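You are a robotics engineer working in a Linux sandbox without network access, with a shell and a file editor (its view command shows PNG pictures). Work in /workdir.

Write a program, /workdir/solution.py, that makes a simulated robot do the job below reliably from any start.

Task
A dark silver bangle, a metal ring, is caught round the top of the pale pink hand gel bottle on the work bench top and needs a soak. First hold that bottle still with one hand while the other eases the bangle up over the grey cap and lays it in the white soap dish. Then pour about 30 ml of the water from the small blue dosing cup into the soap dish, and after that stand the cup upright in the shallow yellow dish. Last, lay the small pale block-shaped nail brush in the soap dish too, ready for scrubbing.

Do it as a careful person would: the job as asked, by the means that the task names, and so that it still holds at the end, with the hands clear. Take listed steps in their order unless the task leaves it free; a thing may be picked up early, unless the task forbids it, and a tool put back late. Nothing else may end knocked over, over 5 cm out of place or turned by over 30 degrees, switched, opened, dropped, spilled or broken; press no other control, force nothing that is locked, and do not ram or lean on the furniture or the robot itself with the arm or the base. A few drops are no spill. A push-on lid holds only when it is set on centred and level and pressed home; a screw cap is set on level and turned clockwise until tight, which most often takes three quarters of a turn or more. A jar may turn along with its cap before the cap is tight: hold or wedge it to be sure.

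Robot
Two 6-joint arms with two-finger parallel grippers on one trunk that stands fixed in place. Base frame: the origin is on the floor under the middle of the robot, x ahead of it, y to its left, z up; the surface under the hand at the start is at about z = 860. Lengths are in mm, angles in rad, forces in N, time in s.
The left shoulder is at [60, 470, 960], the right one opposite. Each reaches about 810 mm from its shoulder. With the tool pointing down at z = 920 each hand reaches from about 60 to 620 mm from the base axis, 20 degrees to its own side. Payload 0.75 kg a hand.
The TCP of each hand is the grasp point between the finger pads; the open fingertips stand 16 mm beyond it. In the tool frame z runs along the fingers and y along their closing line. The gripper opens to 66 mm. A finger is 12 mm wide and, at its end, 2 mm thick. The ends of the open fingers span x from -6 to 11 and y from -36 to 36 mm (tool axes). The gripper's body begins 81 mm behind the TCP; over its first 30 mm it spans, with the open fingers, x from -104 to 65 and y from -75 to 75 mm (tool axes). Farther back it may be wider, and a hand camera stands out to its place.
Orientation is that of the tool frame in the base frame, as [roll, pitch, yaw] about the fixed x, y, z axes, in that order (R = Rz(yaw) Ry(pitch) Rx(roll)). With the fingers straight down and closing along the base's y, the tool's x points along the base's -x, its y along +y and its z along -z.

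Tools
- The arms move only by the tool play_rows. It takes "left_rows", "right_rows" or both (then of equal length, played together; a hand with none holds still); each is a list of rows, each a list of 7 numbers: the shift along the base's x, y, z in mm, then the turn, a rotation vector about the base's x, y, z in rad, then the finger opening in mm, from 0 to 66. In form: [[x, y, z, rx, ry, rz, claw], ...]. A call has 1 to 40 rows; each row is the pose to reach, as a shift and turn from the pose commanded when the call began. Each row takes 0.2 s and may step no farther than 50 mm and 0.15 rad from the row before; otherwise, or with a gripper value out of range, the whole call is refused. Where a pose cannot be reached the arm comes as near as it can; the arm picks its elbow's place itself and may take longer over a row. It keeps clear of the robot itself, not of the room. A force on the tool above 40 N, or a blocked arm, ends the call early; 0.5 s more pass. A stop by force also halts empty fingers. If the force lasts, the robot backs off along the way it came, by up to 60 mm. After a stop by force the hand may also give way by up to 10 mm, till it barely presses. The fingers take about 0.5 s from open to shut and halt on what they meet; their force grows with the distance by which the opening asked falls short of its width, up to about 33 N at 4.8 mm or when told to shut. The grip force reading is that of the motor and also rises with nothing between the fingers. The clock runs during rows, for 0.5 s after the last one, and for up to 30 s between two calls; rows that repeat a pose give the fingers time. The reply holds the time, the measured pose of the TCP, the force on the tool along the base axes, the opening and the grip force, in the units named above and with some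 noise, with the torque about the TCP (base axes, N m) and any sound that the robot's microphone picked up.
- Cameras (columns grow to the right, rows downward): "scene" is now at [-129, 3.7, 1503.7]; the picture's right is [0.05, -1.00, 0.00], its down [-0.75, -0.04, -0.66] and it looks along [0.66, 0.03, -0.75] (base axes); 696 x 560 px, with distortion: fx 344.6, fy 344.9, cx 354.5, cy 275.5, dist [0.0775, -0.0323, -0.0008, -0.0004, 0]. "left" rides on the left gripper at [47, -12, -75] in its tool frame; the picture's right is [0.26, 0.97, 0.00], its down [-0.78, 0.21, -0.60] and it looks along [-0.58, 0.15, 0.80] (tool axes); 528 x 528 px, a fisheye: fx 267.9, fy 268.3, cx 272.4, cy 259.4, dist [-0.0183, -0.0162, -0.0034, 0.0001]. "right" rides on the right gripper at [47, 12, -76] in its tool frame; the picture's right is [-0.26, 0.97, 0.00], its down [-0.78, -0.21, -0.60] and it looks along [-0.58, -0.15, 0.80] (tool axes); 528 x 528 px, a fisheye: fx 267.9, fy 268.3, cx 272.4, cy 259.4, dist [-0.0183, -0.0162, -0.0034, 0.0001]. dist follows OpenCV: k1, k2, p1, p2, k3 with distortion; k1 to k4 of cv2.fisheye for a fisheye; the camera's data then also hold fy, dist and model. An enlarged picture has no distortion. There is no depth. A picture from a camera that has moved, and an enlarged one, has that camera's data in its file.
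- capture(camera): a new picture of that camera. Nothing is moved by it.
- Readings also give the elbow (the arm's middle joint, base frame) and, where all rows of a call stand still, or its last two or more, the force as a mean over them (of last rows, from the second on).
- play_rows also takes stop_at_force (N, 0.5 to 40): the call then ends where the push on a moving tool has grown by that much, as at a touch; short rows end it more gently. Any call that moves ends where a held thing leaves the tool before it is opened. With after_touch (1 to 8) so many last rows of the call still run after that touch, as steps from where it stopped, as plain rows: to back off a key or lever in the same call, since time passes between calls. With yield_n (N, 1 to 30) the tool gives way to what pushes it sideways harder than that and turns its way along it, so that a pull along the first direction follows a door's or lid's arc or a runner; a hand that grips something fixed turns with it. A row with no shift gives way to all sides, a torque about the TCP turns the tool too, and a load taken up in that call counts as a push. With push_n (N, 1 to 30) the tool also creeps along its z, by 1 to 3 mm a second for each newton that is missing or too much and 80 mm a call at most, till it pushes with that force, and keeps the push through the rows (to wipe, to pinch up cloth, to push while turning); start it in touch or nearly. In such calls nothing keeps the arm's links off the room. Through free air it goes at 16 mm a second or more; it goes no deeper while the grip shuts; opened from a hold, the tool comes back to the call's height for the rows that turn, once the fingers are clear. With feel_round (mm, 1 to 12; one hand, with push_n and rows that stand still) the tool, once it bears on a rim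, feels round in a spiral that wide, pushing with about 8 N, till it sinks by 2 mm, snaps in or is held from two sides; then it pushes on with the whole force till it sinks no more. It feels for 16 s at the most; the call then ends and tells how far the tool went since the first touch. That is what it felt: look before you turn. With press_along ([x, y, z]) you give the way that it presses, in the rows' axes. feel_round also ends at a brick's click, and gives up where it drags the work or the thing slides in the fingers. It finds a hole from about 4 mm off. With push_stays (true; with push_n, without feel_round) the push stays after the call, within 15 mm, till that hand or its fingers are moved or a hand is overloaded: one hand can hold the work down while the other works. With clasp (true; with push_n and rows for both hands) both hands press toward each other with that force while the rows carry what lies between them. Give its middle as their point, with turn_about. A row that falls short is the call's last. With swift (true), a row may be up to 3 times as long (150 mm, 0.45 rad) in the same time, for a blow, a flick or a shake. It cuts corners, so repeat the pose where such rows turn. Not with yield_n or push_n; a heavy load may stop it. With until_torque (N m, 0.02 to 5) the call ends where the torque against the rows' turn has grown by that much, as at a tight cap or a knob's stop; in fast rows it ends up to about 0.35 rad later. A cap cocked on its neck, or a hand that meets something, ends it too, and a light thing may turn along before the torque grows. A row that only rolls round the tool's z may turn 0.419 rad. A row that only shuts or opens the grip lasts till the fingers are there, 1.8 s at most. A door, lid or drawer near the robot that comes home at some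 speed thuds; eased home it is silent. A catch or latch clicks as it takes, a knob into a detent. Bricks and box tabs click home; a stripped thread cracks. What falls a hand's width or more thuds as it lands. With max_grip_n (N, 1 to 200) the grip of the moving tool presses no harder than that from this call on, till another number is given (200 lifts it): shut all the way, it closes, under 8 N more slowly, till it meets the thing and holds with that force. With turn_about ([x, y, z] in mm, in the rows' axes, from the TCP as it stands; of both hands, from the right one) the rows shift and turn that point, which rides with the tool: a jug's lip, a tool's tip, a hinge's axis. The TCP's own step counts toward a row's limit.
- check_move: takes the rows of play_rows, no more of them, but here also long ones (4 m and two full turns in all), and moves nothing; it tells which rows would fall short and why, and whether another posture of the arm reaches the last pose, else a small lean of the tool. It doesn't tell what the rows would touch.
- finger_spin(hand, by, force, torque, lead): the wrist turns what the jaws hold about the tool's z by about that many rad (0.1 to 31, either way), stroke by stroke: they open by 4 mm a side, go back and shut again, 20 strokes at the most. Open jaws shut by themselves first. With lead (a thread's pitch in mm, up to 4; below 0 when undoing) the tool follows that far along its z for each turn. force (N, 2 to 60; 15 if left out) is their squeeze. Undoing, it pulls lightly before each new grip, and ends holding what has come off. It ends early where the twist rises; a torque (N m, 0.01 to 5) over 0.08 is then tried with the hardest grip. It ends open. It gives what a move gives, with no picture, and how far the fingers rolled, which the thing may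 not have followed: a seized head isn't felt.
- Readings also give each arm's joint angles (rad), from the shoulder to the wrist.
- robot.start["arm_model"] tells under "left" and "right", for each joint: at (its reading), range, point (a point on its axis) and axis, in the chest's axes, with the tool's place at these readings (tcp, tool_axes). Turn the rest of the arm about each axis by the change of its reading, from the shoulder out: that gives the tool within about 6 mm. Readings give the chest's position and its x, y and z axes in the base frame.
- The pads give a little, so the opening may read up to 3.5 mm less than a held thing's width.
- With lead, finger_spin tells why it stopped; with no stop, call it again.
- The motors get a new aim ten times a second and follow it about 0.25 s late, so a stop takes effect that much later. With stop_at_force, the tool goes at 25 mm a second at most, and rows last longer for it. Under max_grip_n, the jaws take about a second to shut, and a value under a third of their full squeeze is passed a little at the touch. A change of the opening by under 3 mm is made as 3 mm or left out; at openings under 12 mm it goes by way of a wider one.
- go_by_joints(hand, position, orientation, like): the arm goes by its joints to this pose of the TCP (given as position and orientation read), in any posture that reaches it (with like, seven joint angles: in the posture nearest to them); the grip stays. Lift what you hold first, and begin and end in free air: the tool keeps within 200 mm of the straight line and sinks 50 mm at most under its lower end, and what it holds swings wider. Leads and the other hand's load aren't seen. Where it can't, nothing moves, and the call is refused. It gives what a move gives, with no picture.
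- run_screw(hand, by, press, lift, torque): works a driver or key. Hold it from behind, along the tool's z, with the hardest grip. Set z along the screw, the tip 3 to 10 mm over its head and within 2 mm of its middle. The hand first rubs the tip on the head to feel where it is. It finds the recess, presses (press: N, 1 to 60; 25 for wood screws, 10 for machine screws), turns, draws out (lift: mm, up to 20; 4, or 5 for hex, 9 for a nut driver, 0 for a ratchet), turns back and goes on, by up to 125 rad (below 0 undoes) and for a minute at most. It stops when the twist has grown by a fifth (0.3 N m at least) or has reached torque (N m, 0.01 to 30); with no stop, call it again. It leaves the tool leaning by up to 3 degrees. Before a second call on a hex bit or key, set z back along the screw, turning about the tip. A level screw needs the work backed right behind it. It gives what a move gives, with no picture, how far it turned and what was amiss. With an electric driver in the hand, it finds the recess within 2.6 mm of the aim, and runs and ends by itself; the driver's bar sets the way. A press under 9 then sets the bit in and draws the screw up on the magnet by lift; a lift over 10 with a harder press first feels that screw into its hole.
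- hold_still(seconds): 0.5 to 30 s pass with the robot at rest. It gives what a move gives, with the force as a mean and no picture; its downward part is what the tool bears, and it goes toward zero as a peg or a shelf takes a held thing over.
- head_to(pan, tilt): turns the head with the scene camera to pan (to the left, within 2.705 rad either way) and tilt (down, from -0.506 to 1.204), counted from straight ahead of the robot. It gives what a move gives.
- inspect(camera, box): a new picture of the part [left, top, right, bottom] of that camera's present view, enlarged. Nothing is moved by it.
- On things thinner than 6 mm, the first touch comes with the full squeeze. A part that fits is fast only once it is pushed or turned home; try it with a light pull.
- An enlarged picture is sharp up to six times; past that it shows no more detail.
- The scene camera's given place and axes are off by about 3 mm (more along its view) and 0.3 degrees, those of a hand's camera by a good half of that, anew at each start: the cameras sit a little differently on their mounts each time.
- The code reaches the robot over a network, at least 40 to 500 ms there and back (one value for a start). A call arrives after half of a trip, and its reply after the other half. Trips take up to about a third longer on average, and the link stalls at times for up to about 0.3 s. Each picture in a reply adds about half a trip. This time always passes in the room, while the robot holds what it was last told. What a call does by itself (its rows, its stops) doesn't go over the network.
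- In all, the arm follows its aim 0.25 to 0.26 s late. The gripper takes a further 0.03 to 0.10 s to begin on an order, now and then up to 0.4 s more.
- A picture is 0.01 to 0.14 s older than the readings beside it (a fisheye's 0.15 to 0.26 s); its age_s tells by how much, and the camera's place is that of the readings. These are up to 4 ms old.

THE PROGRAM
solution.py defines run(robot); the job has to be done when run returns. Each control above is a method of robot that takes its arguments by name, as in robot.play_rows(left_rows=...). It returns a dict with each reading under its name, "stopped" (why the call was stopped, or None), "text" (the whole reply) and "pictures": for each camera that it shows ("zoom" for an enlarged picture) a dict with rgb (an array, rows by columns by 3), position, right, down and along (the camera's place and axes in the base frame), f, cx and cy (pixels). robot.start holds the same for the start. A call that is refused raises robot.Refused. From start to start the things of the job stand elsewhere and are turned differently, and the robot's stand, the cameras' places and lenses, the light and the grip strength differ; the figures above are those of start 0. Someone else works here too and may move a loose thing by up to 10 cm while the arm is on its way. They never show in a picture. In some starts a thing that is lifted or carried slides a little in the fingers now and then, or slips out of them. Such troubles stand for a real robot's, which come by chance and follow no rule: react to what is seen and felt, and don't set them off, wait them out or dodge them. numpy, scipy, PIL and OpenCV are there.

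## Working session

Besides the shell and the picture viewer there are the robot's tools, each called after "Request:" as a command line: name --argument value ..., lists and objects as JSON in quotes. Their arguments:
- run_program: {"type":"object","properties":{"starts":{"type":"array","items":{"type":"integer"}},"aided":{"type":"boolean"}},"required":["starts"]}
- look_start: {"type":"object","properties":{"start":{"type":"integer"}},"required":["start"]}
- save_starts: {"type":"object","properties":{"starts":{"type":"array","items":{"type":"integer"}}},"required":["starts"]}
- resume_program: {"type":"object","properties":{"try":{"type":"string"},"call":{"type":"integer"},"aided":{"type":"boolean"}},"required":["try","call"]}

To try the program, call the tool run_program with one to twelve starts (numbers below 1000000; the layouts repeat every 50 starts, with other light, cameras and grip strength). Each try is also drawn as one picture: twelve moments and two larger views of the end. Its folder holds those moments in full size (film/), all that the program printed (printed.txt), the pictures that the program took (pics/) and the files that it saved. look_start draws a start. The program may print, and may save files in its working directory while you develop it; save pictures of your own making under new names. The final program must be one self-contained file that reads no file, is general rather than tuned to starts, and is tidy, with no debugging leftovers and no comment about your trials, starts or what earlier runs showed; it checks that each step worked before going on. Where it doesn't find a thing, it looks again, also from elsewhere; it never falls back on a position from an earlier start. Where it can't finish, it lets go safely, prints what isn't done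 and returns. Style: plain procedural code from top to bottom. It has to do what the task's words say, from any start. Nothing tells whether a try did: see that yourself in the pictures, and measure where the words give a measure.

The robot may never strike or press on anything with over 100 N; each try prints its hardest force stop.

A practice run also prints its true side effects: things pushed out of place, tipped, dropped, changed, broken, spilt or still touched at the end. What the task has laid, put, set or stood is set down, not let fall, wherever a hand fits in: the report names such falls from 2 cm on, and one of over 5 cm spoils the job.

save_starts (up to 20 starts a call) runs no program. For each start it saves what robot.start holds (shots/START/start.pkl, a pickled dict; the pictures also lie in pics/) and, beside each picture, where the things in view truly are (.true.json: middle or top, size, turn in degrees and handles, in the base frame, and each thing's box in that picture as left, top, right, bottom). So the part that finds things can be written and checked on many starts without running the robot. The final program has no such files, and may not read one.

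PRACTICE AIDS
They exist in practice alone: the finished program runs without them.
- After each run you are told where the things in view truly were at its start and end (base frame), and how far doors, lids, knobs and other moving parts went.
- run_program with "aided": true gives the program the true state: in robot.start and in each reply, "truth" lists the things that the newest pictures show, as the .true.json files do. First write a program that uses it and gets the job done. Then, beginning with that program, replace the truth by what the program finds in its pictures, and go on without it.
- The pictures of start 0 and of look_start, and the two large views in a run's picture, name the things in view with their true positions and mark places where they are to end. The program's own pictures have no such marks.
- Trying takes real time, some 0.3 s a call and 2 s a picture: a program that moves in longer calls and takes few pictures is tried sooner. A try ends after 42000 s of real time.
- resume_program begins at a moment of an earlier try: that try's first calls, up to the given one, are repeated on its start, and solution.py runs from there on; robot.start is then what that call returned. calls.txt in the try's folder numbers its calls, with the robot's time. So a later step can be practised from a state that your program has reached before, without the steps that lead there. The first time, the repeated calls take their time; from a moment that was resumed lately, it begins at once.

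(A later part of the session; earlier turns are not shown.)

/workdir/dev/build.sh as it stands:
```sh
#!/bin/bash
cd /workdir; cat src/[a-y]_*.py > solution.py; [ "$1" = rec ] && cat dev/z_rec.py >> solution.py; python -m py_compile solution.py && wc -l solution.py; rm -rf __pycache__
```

```bash
cd /workdir; for f in runs/0{08,09,10,11,12,13,14,15,16,17,18,19,20,21}_start*/log.txt; do [ -f $f ] || continue; d=$(dirname $f); echo "== $(basename $d) $(grep -E 'CLAW pour_water/take_cup/take' $f | sed 's/.*grip l//' | tr '\n' ' ')"; grep -E 'HOLD.* cup matches' $f | grep -v kept | sed 's/^ *[0-9.]* //' | cut -c1-170; done 2>/dev/null | head -170
```

```text
== 010_start0  0.0 12 -> 47.5 grip 9.5 
== 010_start1  0.0 12 -> 48.1 grip 9.6 
== 010_start13  0.0 12 -> 47.0 grip 9.8 
== 010_start2  0.0 12 -> 48.1 grip 9.6 
== 011_start101  0.0 12 -> 48.3 grip 9.5 
#60 HOLD 31 pour_water/take_cup cup matches 0.51 0.80 0.51 0.80 d [0.  1.  2.7] rot [ 0.2  2.5 -0.1] w 48.3
== 011_start106  0.0 12 -> 48.0 grip 9.4 
#95 HOLD 71 pour_water/take_cup cup matches 0.42 0.82 0.79 0.79 d [-1.9 -0.3  3.4] rot [ 3.5  0.8 -0.3] w 48.0
== 011_start108  0.0 12 -> 46.5 grip 10.5 
#57 HOLD 31 pour_water/take_cup cup matches 0.35 0.76 0.49 0.75 d [ 1.8  1.3 -0.8] rot [2.3 1.  1.6] w 46.5
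== 011_start113  0.0 12 -> 47.3 grip 10.2 
#62 HOLD 34 pour_water/take_cup cup matches 0.45 0.85 0.45 0.85 d [-1.5  0.8  0.7] rot [1.7 3.  0.6] w 47.3
#65 HOLD 35 pour_water/pour/look cup matches 0.75 0.83 0.83 0.85 d [ 0.1 -0.   0.3] rot [2.9 1.1 0.2] w 47.3
#78 HOLD 40 stand_cup/look cup matches 0.24 0.84 0.82 0.83 d [-4.6  0.2 -1. ] rot [-2.3 -4.   0.5] w 46.3
#80 HOLD 42 stand_cup/look cup matches 0.27 0.79 0.78 0.78 d [-4.2 -0.  -2.2] rot [-0.4 -2.4 -0.1] w 45.5
== 011_start114  0.0 12 -> 46.6 grip 10.5 
#67 HOLD 36 pour_water/pour/look cup matches 0.66 0.79 0.55 0.80 d [ 1.2 -0.9  0.1] rot [0.5 0.5 0.2] w 46.6
#78 HOLD 39 stand_cup/look cup matches 0.55 0.83 0.58 0.83 d [-0.2 -0.  -2.4] rot [ 1.7 -1.5  0.6] w 45.9
== 011_start121  0.0 12 -> 47.5 grip 12.5 
#61 HOLD 33 pour_water/take_cup cup matches 0.35 0.72 0.51 0.69 d [-0.7  0.   4.6] rot [2.4 0.2 1. ] w 47.5
#77 HOLD 39 pour_water/pour/look cup matches 0.16 0.77 0.50 0.76 d [-3.6  0.3 -0.6] rot [-5.7 -0.1 -2.7] w 46.4
#89 HOLD 44 stand_cup/look cup matches 0.19 0.84 0.84 0.41 d [-10.5  -0.1  -6.3] rot [-11.2   1.3  -8.7] w 44.6
#91 HOLD 46 stand_cup/look cup matches 0.24 0.81 0.80 0.84 d [-4.8  0.  -3.6] rot [-3.8 -0.1 -3.3] w 43.5
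== 011_start123 
== 011_start128  0.0 12 -> 46.9 grip 10.0 
#85 HOLD 60 pour_water/take_cup cup matches 0.36 0.76 0.44 0.76 d [ 4.   0.2 -2.2] rot [-1.3  1.4  0. ] w 46.9
== 011_start131 
== 011_start137  0.0 12 -> 48.2 grip 10.1 
#60 HOLD 32 pour_water/take_cup cup matches 0.46 0.86 0.86 0.86 d [1.8 0.6 3.4] rot [ 0.4  1.1 -0.7] w 48.1
== 011_start138  0.0 12 -> 47.1 grip 10.0 
#64 HOLD 33 pour_water/take_cup cup matches 0.58 0.74 0.59 0.74 d [ 1.9 -0.5 -1.5] rot [ 0.5 -0.2  0.1] w 47.1
== 011_start140  0.0 12 -> 47.0 grip 9.7 
#61 HOLD 32 pour_water/take_cup cup matches 0.20 0.48 0.76 0.46 d [ 6.6 -0.9  8.1] rot [ -2.4 -14.1  -0.9] w 48.0
#66 HOLD 35 pour_water/pour/look cup matches 0.39 0.65 0.64 0.64 d [ 0.   0.1 -3.4] rot [ 1.3 -2.3 -0.6] w 47.5
#78 HOLD 38 stand_cup/look cup matches 0.55 0.78 0.78 0.77 d [-0.4 -0.1 -0.1] rot [ 0.7 -1.9  1. ] w 46.8
== 012_start152  0.0 12 -> 46.9 grip 12.2 
#62 HOLD 32 pour_water/take_cup cup matches 0.61>0.83 d [ 2.3 -0.5  0.4] rot [1.9 1.5 1.2] w 46.9
== 012_start156  0.0 12 -> 47.2 grip 9.7 
#61 HOLD 32 pour_water/take_cup cup matches 0.23>0.73 d [5.4 1.4 6.5] rot [  3.9 -11.2   4.3] w 48.3
#64 HOLD 33 pour_water/pour/look cup matches 0.52>0.79 d [ 1.  -0.2 -1.4] rot [ 6.2 -0.9  3.8] w 47.9
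#77 HOLD 38 stand_cup/look cup matches 0.23>0.78 d [-4.4  0.3 -3.7] rot [ 1.4 -2.2  2. ] w 46.9
== 012_start158  0.0 12 -> 46.3 grip 10.2 
#61 HOLD 33 pour_water/take_cup cup matches 0.58>0.78 d [ 0.5 -1.2 -0.4] rot [2.2 2.7 0.6] w 46.3
== 012_start163  0.0 12 -> 46.9 grip 9.2 
#64 HOLD 32 pour_water/take_cup cup matches 0.30>0.79 d [-0.7  2.7  1.9] rot [0.5 0.9 0. ] w 46.9
== 012_start164  0.0 12 -> 47.1 grip 10.4 
#63 HOLD 33 pour_water/take_cup cup matches 0.48>0.77 d [ 2.  -1.3 -1.2] rot [-1.3  0.7 -0.9] w 47.1
#78 HOLD 39 stand_cup/look cup matches 0.37>0.77 d [-0.8 -0.2 -4.7] rot [-2.2 -4.9 -1.6] w 45.5
== 012_start169  0.0 12 -> 47.2 grip 10.2 
#67 HOLD 35 pour_water/pour/look cup matches 0.72>0.89 d [ 0.8 -0.3 -1.6] rot [ 0.7 -1.  -0. ] w 46.4
#80 HOLD 40 stand_cup/look cup matches 0.32>0.84 d [ 0.7 -0.1 -6.9] rot [-1.7 -1.5 -0.2] w 44.6
#82 HOLD 42 stand_cup/look cup matches 0.49>0.76 d [-0.  -0.2 -2.5] rot [ 1.6 -0.5  0.3] w 44.0
== 012_start171  0.0 12 -> 46.2 grip 10.1 
#65 HOLD 51 pour_water/take_cup cup matches 0.42>0.74 d [ 2.7  1.4 -1.4] rot [-0.7  1.6 -0. ] w 46.2
#82 HOLD 59 stand_cup/look cup matches 0.50>0.68 d [ 0.6 -0.7 -2.1] rot [ 3.5 -0.1  1.7] w 45.1
== 012_start173  0.0 12 -> 47.4 grip 10.9 
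#61 HOLD 32 pour_water/take_cup cup matches 0.24>0.73 d [5.9 1.  6.7] rot [ 0.9 -4.5  0.8] w 48.4
#77 HOLD 38 stand_cup/look cup matches 0.12>0.80 d [-9.2  0.3 -3.7] rot [-1.4 -2.4 -0.9] w 46.2
#79 HOLD 40 stand_cup/look cup matches 0.22>0.75 d [-3.3 -0.1 -2.9] rot [-2.4 -0.9 -1.8] w 45.5
== 012_start181  0.0 12 -> 46.8 grip 10.5 
#63 HOLD 34 pour_water/take_cup cup matches 0.54>0.69 d [ 1.8 -0.4 -0.6] rot [-0.   0.8 -0.2] w 46.8
#78 HOLD 40 pour_water/pour/look cup matches 0.49>0.76 d [-0.4 -0.3 -1.6] rot [ 0.2 -6.3 -0.2] w 46.3
#90 HOLD 45 stand_cup/look cup matches 0.30>0.78 d [-1.1  0.1 -2.2] rot [ 2.9 -4.   2.8] w 45.6
== 012_start187  0.0 12 -> 47.2 grip 11.9 
#65 HOLD 34 pour_water/take_cup cup matches 0.71>0.85 d [ 0.6 -0.8  1.6] rot [-0.5  2.2 -1. ] w 47.2
== 012_start190  0.0 12 -> 46.9 grip 10.1 
#63 HOLD 34 pour_water/take_cup cup matches 0.67>0.84 d [ 0.  -1.2  0.9] rot [ 0.2  2.2 -0.1] w 46.9
== 012_start198  0.0 12 -> 47.0 grip 9.6 
#61 HOLD 33 pour_water/take_cup cup matches 0.63>0.76 d [ 1.2 -0.1 -1.6] rot [-1.6  1.5 -0.1] w 47.0
== 013_start200  0.0 12 -> 47.3 grip 9.1 
#70 HOLD 34 pour_water/pour/look cup matches 0.65>0.84 d [ 2.1  0.1 -1.4] rot [0.8 0.4 0.8] w 46.2
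== 013_start202  0.0 12 -> 47.0 grip 10.5 
#106 HOLD 60 pour_water/take_cup cup matches 0.53>0.85 d [0.6 0.  2.4] rot [ 0.9  1.4 -0.1] w 47.0
#109 HOLD 61 pour_water/pour/look cup matches 0.60>0.91 d [-2.  -0.2 -1. ] rot [-3.5 -4.1 -2.5] w 46.4
#122 HOLD 66 stand_cup/look cup matches 0.10>0.80 d [-6.6  0.1 -4.1] rot [ 0.2 -0.8  0.2] w 45.2
== 013_start205  0.0 12 -> 46.7 grip 9.5 
#89 HOLD 55 pour_water/take_cup cup matches 0.39>0.76 d [ 1.5 -2.5 -1.7] rot [-2.1  1.3 -1.5] w 46.7
== 013_start207  0.0 12 -> 47.4 grip 10.2 
#70 HOLD 41 pour_water/take_cup cup matches 0.35>0.81 d [ 1.1 -2.   0.3] rot [0.9 0.9 0.3] w 47.4
#85 HOLD 47 stand_cup/look cup matches 0.47>0.80 d [ 1.8 -0.3 -4.5] rot [-0.5 -4.2  0.6] w 45.8
== 013_start209  0.0 12 -> 47.2 grip 10.7 
#64 HOLD 34 pour_water/take_cup cup matches 0.48>0.78 d [0.3 0.1 2.2] rot [-0.4  1.4 -1.7] w 47.2
== 013_start210  0.0 12 -> 47.0 grip 9.6 
#62 HOLD 33 pour_water/take_cup cup matches 0.68>0.77 d [ 1.4 -0.1 -0.7] rot [-0.5  2.6 -0.1] w 47.0
== 013_start211  0.0 12 -> 47.7 grip 10.4 
#66 HOLD 33 pour_water/take_cup cup matches 0.31>0.67 d [11.3  1.1  8.3] rot [-2.9 -1.5 -0.3] w 49.6
#81 HOLD 39 stand_cup/look cup matches 0.59>0.71 d [-0.1  0.4  0.7] rot [-2.3  1.1 -3.2] w 49.4
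== 013_start212  0.0 12 -> 47.0 grip 9.8 
#62 HOLD 32 pour_water/take_cup cup matches 0.60>0.78 d [-0.7 -0.4  1.4] rot [1.6 2.5 0.5] w 47.0
#77 HOLD 38 stand_cup/look cup matches 0.29>0.80 d [ 0.3  0.1 -9.3] rot [-2.3 -7.  -1. ] w 44.6
== 013_start220  0.0 12 -> 47.2 grip 10.9 
#68 HOLD 29 pour_water/take_cup cup matches 0.59>0.78 d [-0.7  0.4  2. ] rot [-2.4  2.6 -1.8] w 47.2
== 013_start226 
== 013_start227  0.0 12 -> 47.4 grip 9.5 
#62 HOLD 33 pour_water/take_cup cup matches 0.33>0.71 d [ 1.9  2.1 -0.3] rot [-1.6  1.7 -0.8] w 47.4
== 013_start229 
== 015_start250 
== 015_start251 
== 015_start252 
== 015_start253 
== 015_start254 
== 015_start255 
== 015_start257 
== 015_start259 
== 015_start260 
== 015_start264 
== 015_start265 
== 015_start266 
== 016_start259 
== 017_start257 
== 018_start260 
== 019_start266 
== 020_start302  0.0 12 -> 48.1 grip 10.0 
#64 HOLD 40 pour_water/take_cup cup matches 0.47>0.77 d [-0.7  0.4  3.5] rot [0.1 1.7 0.4] w 47.9
#79 HOLD 46 pour_water/pour/look cup matches 0.65>0.76 d [ 0.8 -0.1 -1.8] rot [ 0.1 -2.2  0.9] w 47.2
#91 HOLD 51 pour_water/pour/look cup matches 0.72>0.81 d [ 0.5 -0.1 -1.6] rot [-1.9 -2.  -2.1] w 46.6
== 020_start305  0.0 12 -> 47.2 grip 9.9 
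#62 HOLD 40 pour_water/take_cup cup matches 0.61>0.79 d [ 2.  -1.1 -1.4] rot [-0.2  1.8 -0.3] w 47.2
== 020_start311  0.0 12 -> 47.4 grip 9.6 
#60 HOLD 39 pour_water/take_cup cup matches 0.19>0.65 d [8.1 0.8 4. ] rot [ 0.1 -3.4  0.3] w 48.3
#63 HOLD 40 pour_water/pour/look cup matches 0.55>0.66 d [-0.4  0.5 -0.4] rot [5.5 2.5 3.1] w 48.3
== 020_start316  0.0 12 -> 46.9 grip 11.3 
== 020_start318  0.0 12 -> 47.6 grip 9.4 
#68 HOLD 43 pour_water/pour/look cup matches 0.42>0.88 d [ 1.5 -0.5 -3.3] rot [ 1.4 -0.4  0.2] w 46.2
#81 HOLD 48 stand_cup/look cup matches 0.30>0.82 d [ 1.4 -0.2 -6.6] rot [-2.  -3.1 -0.8] w 44.2
== 020_start322  0.0 12 -> 46.9 grip 10.7 
#62 HOLD 40 pour_water/take_cup cup matches 0.59>0.69 d [-0.2  1.1  2.4] rot [1.3 1.9 1.6] w 46.9
== 020_start325  0.0 12 -> 47.7 grip 9.7 
#62 HOLD 39 pour_water/take_cup cup matches 0.29>0.79 d [0. 4. 2.] rot [1.  2.1 1.3] w 47.7
== 020_start329  0.0 12 -> 46.6 grip 10.2 
#62 HOLD 40 pour_water/take_cup cup matches 0.51>0.84 d [ 0.9  1.1 -1.2] rot [-1.4  0.7 -0.2] w 46.6
== 020_start333  0.0 12 -> 47.1 grip 9.6 
#62 HOLD 39 pour_water/take_cup cup matches 0.65>0.75 d [1.7 0.1 0.5] rot [-0.8  1.2 -0.3] w 47.1
== 020_start334  0.0 12 -> 47.3 grip 9.5 
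#67 HOLD 42 pour_water/take_cup cup matches 0.46>0.82 d [-0.9 -1.4  1.3] rot [-0.4  1.  -0.4] w 47.3
== 020_start342  0.0 12 -> 47.7 grip 9.6 
#62 HOLD 40 pour_water/take_cup cup matches 0.38>0.82 d [0.1 2.3 3.1] rot [4.9 2.2 3.2] w 47.7
== 020_start347  0.0 12 -> 47.2 grip 10.7 
#63 HOLD 41 pour_water/take_cup cup matches 0.32>0.80 d [ 3.2 -0.8 -0.3] rot [-1.5  1.  -0.8] w 47.0
== 021_start400  0.0 12 -> 46.4 grip 10.7 
#88 HOLD 69 pour_water/take_cup cup matches 0.37>0.74 d [ 0.5  2.2 -1.2] rot [-1.5 -0.3 -1. ] w 46.4
== 021_start402  0.0 12 -> 46.8 grip 10.2 
#89 HOLD 72 pour_water/take_cup cup matches 0.58>0.76 d [-0.3  1.9  0.4] rot [3.3 1.  2.4] w 46.8
== 021_start405  0.0 12 -> 47.2 grip 9.5 
#86 HOLD 69 pour_water/take_cup cup matches 0.64>0.75 d [-0.9  1.2 -0.5] rot [1.3 0.5 1.8] w 46.8
== 021_start407  0.0 12 -> 47.0 grip 10.9 
#63 HOLD 40 pour_water/take_cup cup matches 0.41>0.74 d [-1.6  0.8 -0.2] rot [-1.4  0.6 -1.5] w 47.0
== 021_start409  0.0 12 -> 46.7 grip 12.9 
#66 HOLD 42 pour_water/take_cup cup matches 0.57>0.77 d [ 0.2  0.3 -1.5] rot [-0.7  1.3 -1.1] w 46.7
#81 HOLD 48 stand_cup/look cup matches 0.27>0.80 d [ 1.3 -0.1 -7.3] rot [-1.6 -3.5  0.2] w 44.4
== 021_start410  0.0 12 -> 46.2 grip 12.2 
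#62 HOLD 40 pour_water/take_cup cup matches 0.30>0.74 d [10.7  0.3  4.7] rot [  1.  -13.5   1.2] w 46.8
#79 HOLD 46 pour_water/pour/look cup matches 0.39>0.79 d [ 0.   0.6 -4.5] rot [-1.2 -1.5 -0. ] w 45.4
#92 HOLD 51 pour_water/pour/look cup matches 0.46>0.78 d [ 0.6 -0.3 -2.2] rot [-1.6 -3.4 -3.3] w 44.5
#108 HOLD 60 pour_water/pour/look cup matches 0.51>0.83 d [-0.7  0.1 -1.7] rot [-3.1 -2.4 -4.9] w 44.2
#135 HOLD 70 pour_water/pour/look cup matches 0.26>0.80 d [-1.2  0.1 -6.6] rot [ 0.1 -8.6  1.2] w 42.6
#151 HOLD 79 pour_water/pour/look cup matches 0.21>0.81 d [ 0.4 -0.1 -5.7] rot [-0.1 -6.7 -0.4] w 41.2
#153 HOLD 81 pour_water/pour/look cup matches 0.55>0.80 d [ 0.5 -0.1 -2.2] rot [-0.  -2.   1.3] w 40.6
== 021_start411  0.0 12 -> 46.2 grip 10.0 
#68 HOLD 42 pour_water/take_cup cup matches 0.20>0.79 d [ 9.7 -0.2  3. ] rot [-2.2 -0.4 -2.1] w 46.4
== 021_start412  0.0 12 -> 46.6 grip 9.3 
#77 HOLD 95 pour_water/take_cup cup matches 0.45>0.75 d [-1.4  0.5  1. ] rot [ 1.2 -0.5  0.8] w 46.6
#80 HOLD 96 pour_water/pour/look cup matches 0.26>0.72 d [ 6.8 -0.4  6.8] rot [  0.3 -12.   -1.6] w 47.7
== 021_start420 
== 021_start426  0.0 12 -> 46.6 grip 9.3 
#106 HOLD 56 stand_cup/look cup matches 0.59>0.81 d [ 0.  -0.2 -2. ] rot [ 1.1 -0.3  0.9] w 46.2
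#108 HOLD 58 stand_cup/look cup matches 0.48>0.80 d [-0.1  0.2 -3.6] rot [-2.8  0.4 -1.4] w 45.2
== 021_start427  0.0 12 -> 46.5 grip 10.0 
#61 HOLD 40 pour_water/take_cup cup matches 0.17>0.76 d [ 0.1  2.9 -1.4] rot [-2.5  1.3 -0.8] w 46.5
== 021_start429  0.0 12 -> 46.9 grip 9.8 
```

```bash
cd /workdir; sed -n 150,330p runs/021_start410/log.txt | grep -E "HOLD|WATER|plan pour_water/pour/pouring|Setback|CLAW" | cut -c1-170; cat runs/021_start410/printed.txt | head -40; cat dev/z_rec.py | head -120
```

```text
214.7 #90 WATER 19.8 tilt 22.0
214.7 #90 plan pour_water/pour/pouring l cost 1.9 az -65 lean 28 reach 540
221.7 #92 HOLD 51 pour_water/pour/look cup matches 0.46>0.78 d [ 0.6 -0.3 -2.2] rot [-1.6 -3.4 -3.3] w 44.5
226.2 #94 HOLD 53 pour_water/pour/look cup matches 0.79>0.80 kept w 44.5
226.2 #94 plan pour_water/pour/pouring l cost 0.2 az -55 lean 24 reach 549
258.1 #104 WATER 19.7 tilt 20.6
258.1 #104 PRINT Setback: too little water has come out of the cup
266.5 #106 plan pour_water/pour/pouring l cost 2.8 az -15 lean 24 reach 555
272.9 #108 HOLD 60 pour_water/pour/look cup matches 0.51>0.83 d [-0.7  0.1 -1.7] rot [-3.1 -2.4 -4.9] w 44.2
278.2 #110 HOLD 62 pour_water/pour/look cup matches 0.83>0.84 kept w 44.2
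278.2 #110 plan pour_water/pour/pouring l cost 1.0 az -15 lean 22 reach 562
311.6 #120 WATER 19.8 tilt 18.2
311.6 #120 plan pour_water/pour/pouring l cost 2.6 az -55 lean 26 reach 545
318.6 #122 HOLD 65 pour_water/pour/look cup matches 0.79>0.80 kept w 44.2
323.5 #124 HOLD 67 pour_water/pour/look cup matches 0.80>0.81 kept w 44.2
323.5 #124 plan pour_water/pour/pouring l cost 0.5 az -55 lean 26 reach 545
353.2 #133 WATER 19.9 tilt 21.9
353.2 #133 plan pour_water/pour/pouring l cost 2.6 az -55 lean 26 reach 545
360.2 #135 HOLD 70 pour_water/pour/look cup matches 0.26>0.80 d [-1.2  0.1 -6.6] rot [ 0.1 -8.6  1.2] w 42.6
365.3 #137 HOLD 72 pour_water/pour/look cup matches 0.82>0.83 kept w 42.6
365.3 #137 plan pour_water/pour/pouring l cost 1.7 az -55 lean 17 reach 571
397.3 #147 WATER 68.8 tilt 22.2
397.3 #147 PRINT Setback: too little water has come out of the cup
406.1 #149 plan pour_water/pour/pouring l cost 3.9 az -25 lean 21 reach 560
412.1 #151 HOLD 79 pour_water/pour/look cup matches 0.21>0.81 d [ 0.4 -0.1 -5.7] rot [-0.1 -6.7 -0.4] w 41.2
417.9 #153 HOLD 81 pour_water/pour/look cup matches 0.55>0.80 d [ 0.5 -0.1 -2.2] rot [-0.  -2.   1.3] w 40.6
417.9 #153 plan pour_water/pour/pouring l cost 4.5 az -25 lean 13 reach 586
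463.6 #165 WATER 0.0 tilt 1.8
468.1 #167 HOLD 84 stand_cup/look cup matches 0.80>0.79 kept w 40.6
473.3 #169 HOLD 86 stand_cup/look cup matches 0.79>0.79 kept w 40.6
478.5 #171 CLAW stand_cup/release l 45.1 None -> 44.5 grip 0.1
479.5 #172 CLAW stand_cup/release l 56.6 None -> 56.6 grip 0.1
0 INJECT ('drop', 'brush', 'lay_in_soap_dish/travel', 0.6)
258 Setback: too little water has come out of the cup
397 Setback: too little water has come out of the cup
524 Setback: the brush has slipped out of the fingers
635 Setback: the right hand has not got hold of the brush
746 Setback: the right hand does not see the brush where it was
864 Setback: the right hand has not got hold of the brush
988 Setback: the right hand has not got hold of the brush
994 Not done: laying the brush in the soap dish


# ======================= development recorder (not part of the final program)
import sys, pickle, time, traceback
REC = SimpleNamespace(lines=[], fits=[], t=0.0, calls=0, truth=[], job=None, quiet=None)
np.set_printoptions(suppress=True, linewidth=200, precision=1)
def _phase():
    f = sys._getframe(); n = []
    while f and f.f_code.co_name != 'managed': n.append(f.f_code.co_name); f = f.f_back
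    return '/'.join(x for x in n[::-1] if not x.startswith(('_', '<')) and x not in ('approach', 'reach', 'play', 'move'))
def _note(*a): REC.lines.append('%5.1f #%d ' % (REC.t, REC.calls) + ' '.join(map(str, a)))
def _wrap():
    g = globals(); o = {k: g[k] for k in ('fit', 'look', 'move', 'set_claw', 'water_seen', 'check_load', 'cheapest', 'handiest', 'run', 'survey', 'seen_in_soap_dish')}
    def _keep(view, things, spread, search, m, s, tail=''):
        pic = {k: v for k, v in view.items() if k in ('position', 'right', 'down', 'along', 'f', 'fy', 'cx', 'cy', 'dist', 'model', 'pose')}
        REC.fits.append(dict(pic=pic, rgb=view['rgb'], read=getattr(REC, 'read', None), hidden=view['hidden'].copy(), things=list(things), spread=spread, search=search, motion=m, match=s, phase=_phase() + tail, t=REC.t))
    def _fit(view, things, spread, search=0):
        m, s = o['fit'](view, things, spread, search); c = centre_of(*things[0])
        if REC.quiet is not None: REC.quiet.append(s); return m, s
        _note('FIT', len(REC.fits), _phase(), things[0][0], 'match %.2f' % s, 'd', carried(m, c) - c, 'rot', np.degrees(turn_of(m)), 'search %d' % search)
        _keep(view, things, spread, search, m, s)
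        return m, s
    def _look(job, arm, name):
        REC.read = arm.read
        o['look'](job, arm, name); e = influence(arm.side, arm.read) @ arm.error; _note('   err', arm.side[0], e[:3], np.degrees(e[3:]), 'joints', np.degrees(arm.error[:6]), 'cart', arm.error[6:9])
    def _move(arm, goal, speed=30.0, rest=1):
        o['move'](arm, goal, speed, rest); t = tool_of(arm)
        _note('move', _phase(), arm.side[0], 'to', goal[:3, 3] - BENCH * UP, 'miss(tool)', carried(inverse(goal), t[:3, 3]), '%.1fdeg' % np.degrees(np.linalg.norm(step_between(goal, t)[3:])), 'w %.1f' % arm.width, 'F', REC.force)
    def _set_claw(arm, opening, force=None):
        o['set_claw'](arm, opening, force); _note('CLAW', _phase(), arm.side[0], '%.1f' % opening, force, '-> %.1f' % arm.width, 'grip', REC.grip)
    def _water_seen(view, cup):
        w = o['water_seen'](view, cup); _note('WATER %.1f' % w, 'tilt %.1f' % np.degrees(tilt_of(cup))); return w
    def _cheapest(job, arm, options, width, touched=(), limit=COST_LIMIT):
        c, poses = best_of(job, arm.side, room_for(job, arm, touched), options, end_points(arm, width)); p = poses[-1]
        _note('plan', _phase(), arm.side[0], 'cost %.1f az %.0f lean %.0f reach %.0f' % (c, np.degrees(bearing(p[:, 2])), np.degrees(np.arccos(-p[2, 2])), max(np.linalg.norm(wrist_of(arm.side, q)) for q in poses)))
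        if c > limit: raise Setback("no free way")
        return poses
    def _handiest(job, name, grasps):
        r = o['handiest'](job, name, grasps); p = r[2]
        _note('plan', _phase(), r[0].side[0], 'width %.0f az %.0f lean %.0f' % (r[4], np.degrees(bearing(p[:, 2])), np.degrees(np.arccos(-p[2, 2])))); return r
    def _check_load(arm, view):
        h = arm.hold; REC.quiet = []; hid = view['hidden'].copy()
        try: o['check_load'](arm, view)
        finally: q, REC.quiet = REC.quiet, None
        c = centre_of(arm.load, arm.hold)
        _note('HOLD', len(REC.fits), _phase(), arm.load, 'matches', '%.2f>%.2f' % (q[0], max(q[1:])), 'kept' if h is arm.hold else 'd %s rot %s' % (c - centre_of(arm.load, h), np.degrees(turn_of(arm.hold @ inverse(h)))), 'w %.1f' % arm.width)
        _keep({**view, 'pose': arm.eye, 'hidden': hid}, [(arm.load, h)], None, 0, arm.hold @ inverse(h), max(q), '/check_load')
    def _survey(job, *needed):
        REC.job = job; s = o['survey'](job, *needed)
        _note('THINGS', {n: (p[:3, 3] - BENCH * UP).round().astype(int).tolist() for n, p in job.things.items()})
        if not job.holder: REC.clutter = job.clutter.data.astype(np.int16)
        return s
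    def _seen_in_soap_dish(job, scene, name):
        p = o['seen_in_soap_dish'](job, scene, name); _note('INDISH', name, p is not None); return p
    class _Robot:
        def __init__(self, robot): self.robot, self.start, self.Refused = robot, robot.start, robot.Refused
        def __getattr__(self, name):
            def _call(**k):
                r = getattr(self.robot, name)(**k); REC.calls += 1; REC.t = r.get('time', REC.t)
                for h in ('left', 'right'):
                    if h + '_rows' in k: REC.force, REC.grip = np.array(r[h + '_contact_force']), r[h + '_grip_force']
                if r.get('stopped'): _note('STOPPED', r['stopped'])
                for line in r.get('text', '').splitlines():
                    if any(w in line.lower() for w in ('sound', 'heard', 'thud', 'click', 'short')): _note('TEXT', line[:200])
                if r.get('truth'): REC.truth.append((REC.t, REC.calls, r['truth']))
                return r
            return _call
    def _print(*a): _note('PRINT', *a); __import__('builtins').print('%.0f' % REC.t, *a)
    def _run(robot):
        try: o['run'](_Robot(robot))
        except Exception: _print(traceback.format_exc())
        finally:
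            open('log.txt', 'w').write('\n'.join(REC.lines) + '\n')
            for f in REC.fits: f['rgb'] = cv2.imencode('.png', f['rgb'], [cv2.IMWRITE_PNG_COMPRESSION, 1])[1]; f['hidden'] = cv2.imencode('.png', f['hidden'])[1]
            pickle.dump(dict(fits=REC.fits, truth=REC.truth, clutter=getattr(REC, 'clutter', None)), open('rec.pkl', 'wb'))
    g.update(_ROBOT=_Robot, fit=_fit, look=_look, move=_move, set_claw=_set_claw, water_seen=_water_seen, cheapest=_cheapest, handiest=_handiest, check_load=_check_load, run=_run, survey=_survey, print=_print, seen_in_soap_dish=_seen_in_soap_dish)
_wrap()
```

```bash
cd /workdir; export OMP_NUM_THREADS=1 OPENBLAS_NUM_THREADS=1; ls runs/021_start410 runs/021_start410/pics | head -80; sed -n 60,80p runs/021_start410/calls.txt | cut -c1-200; cat dev/fits.py | head -40; cat dev/z_resume.py; cat dev/inject.py
```

```text
runs/021_start410:
calls.txt
film
film.png
log.txt
pics
printed.txt
rec.pkl
solution.py

runs/021_start410/pics:
000_left.json
000_left.png
000_right.json
000_right.png
000_scene.json
000_scene.png
005_scene.json
005_scene.png
006_zoom.json
006_zoom.png
007_zoom.json
007_zoom.png
008_zoom.json
008_zoom.png
009_zoom.json
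009_zoom.png
010_zoom.json
010_zoom.png
012_zoom.json
012_zoom.png
015_right.json
015_right.png
018_right.json
018_right.png
020_right.json
020_right.png
027_left.json
027_left.png
030_left.json
030_left.png
032_left.json
032_left.png
040_left.json
040_left.png
043_left.json
043_left.png
058_scene.json
058_scene.png
059_zoom.json
059_zoom.png
060_zoom.json
060_zoom.png
061_zoom.json
061_zoom.png
062_zoom.json
062_zoom.png
063_scene.json
063_scene.png
064_zoom.json
064_zoom.png
065_zoom.json
065_zoom.png
066_zoom.json
066_zoom.png
069_left.json
069_left.png
071_left.json
071_left.png
074_left.json
074_left.png
079_left.json
079_left.png
083_left.json
083_left.png
085_left.json
085_left.png
098_scene.json
098_scene.png
099_zoom.json
60 120.7 s play_rows
61 123.1 s play_rows
62 123.2 s capture
63 126.8 s play_rows
64 130.9 s play_rows
65 131.0 s capture
66 134.8 s play_rows
67 134.8 s capture
68 141.0 s play_rows
69 147.2 s play_rows
70 150.8 s play_rows
71 156.4 s play_rows
72 160.5 s play_rows
73 164.7 s play_rows
74 166.8 s play_rows
75 172.3 s play_rows
76 172.4 s capture
77 172.5 s inspect
78 179.2 s play_rows
79 179.3 s capture
80 183.8 s play_rows
# usage: fits.py run [indices or substring...] -> montage of recorded fits
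import sys; sys.path.insert(0,'/workdir/dev')
from lib import *
def load(run):
    R=pickle.load(open(f'/workdir/runs/{run}/rec.pkl','rb')); return R
def view_from(f):
    v=view_of({**f['pic'],'rgb':cv2.imdecode(f['rgb'],1)}); v['pose']=f['pic']['pose']; v['hidden']=cv2.imdecode(f['hidden'],0); return v
def drawn(f,label=''):
    v=view_from(f)
    im=overlay(v,[(n,f['motion']@p) for n,p in f['things']])
    if im.shape[1]>600: im=np.ascontiguousarray(im[:,68:628])
    cv2.putText(im,'%s %s %.2f'%(label,f['things'][0][0],f['match']),(5,22),0,.75,(255,0,255),2); return im
if __name__=='__main__':
    ims=[]
    for run in sys.argv[1].split(','):
        F=load(run)['fits']
        for k,f in enumerate(F):
            if any((a.isdigit() and int(a)==k) or (not a.isdigit() and a in f['phase']+':'+f['things'][0][0]) for a in sys.argv[2:]): ims.append(drawn(f,run.split('start')[1]+'/%d'%k))
    cols=min(len(ims),4 if len(ims)<=12 else 5); tile(ims,cols,min(528,1700//cols))


# ======================= development: go on with the brush from a resumed moment
def _resume():
    g = globals(); o = g['run']
    g['STEPS'] = STEPS[3:]
    M = g['managed']
    def managed(job, step):
        job.lifted.add('brush'); job.filled = job.water = 0
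        return M(job, step)
    g['managed'] = managed
    class _R:
        def __init__(self, robot):
            self.robot = robot
            self.start = dict(robot.play_rows(left_rows=[[0, 0, 0, 0, 0, 0, 66]] * 4, right_rows=[[0, 0, 0, 0, 0, 0, 66]] * 4))
            self.start['pictures'] = {h: robot.capture(camera=h)['pictures'][h] for h in ('left', 'right')}
        def __getattr__(self, name): return getattr(self.robot, name)
    g['run'] = lambda robot: o(_R(robot))
_resume()
# usage: inject.py "{layout: kind}"  -> solution.py with recorder and fault harness
import sys,os,pickle
plan=eval(sys.argv[1]); L=pickle.load(open('/workdir/dev/layouts.pkl','rb'))
os.system('/workdir/dev/build.sh rec')
open('/workdir/solution.py','a').write(open('/workdir/dev/z_inject.py').read().replace('__PLAN__',repr(plan)).replace('__DISHES__',repr({i:[float(v) for v in L[i][0]['soap dish'][:2,3]] for i in plan})))
```

```bash
cd /workdir; export OMP_NUM_THREADS=1 OPENBLAS_NUM_THREADS=1; python dev/fits.py 021_start410 41 43 44 46 48 49; echo ok
```

```text
ok
```

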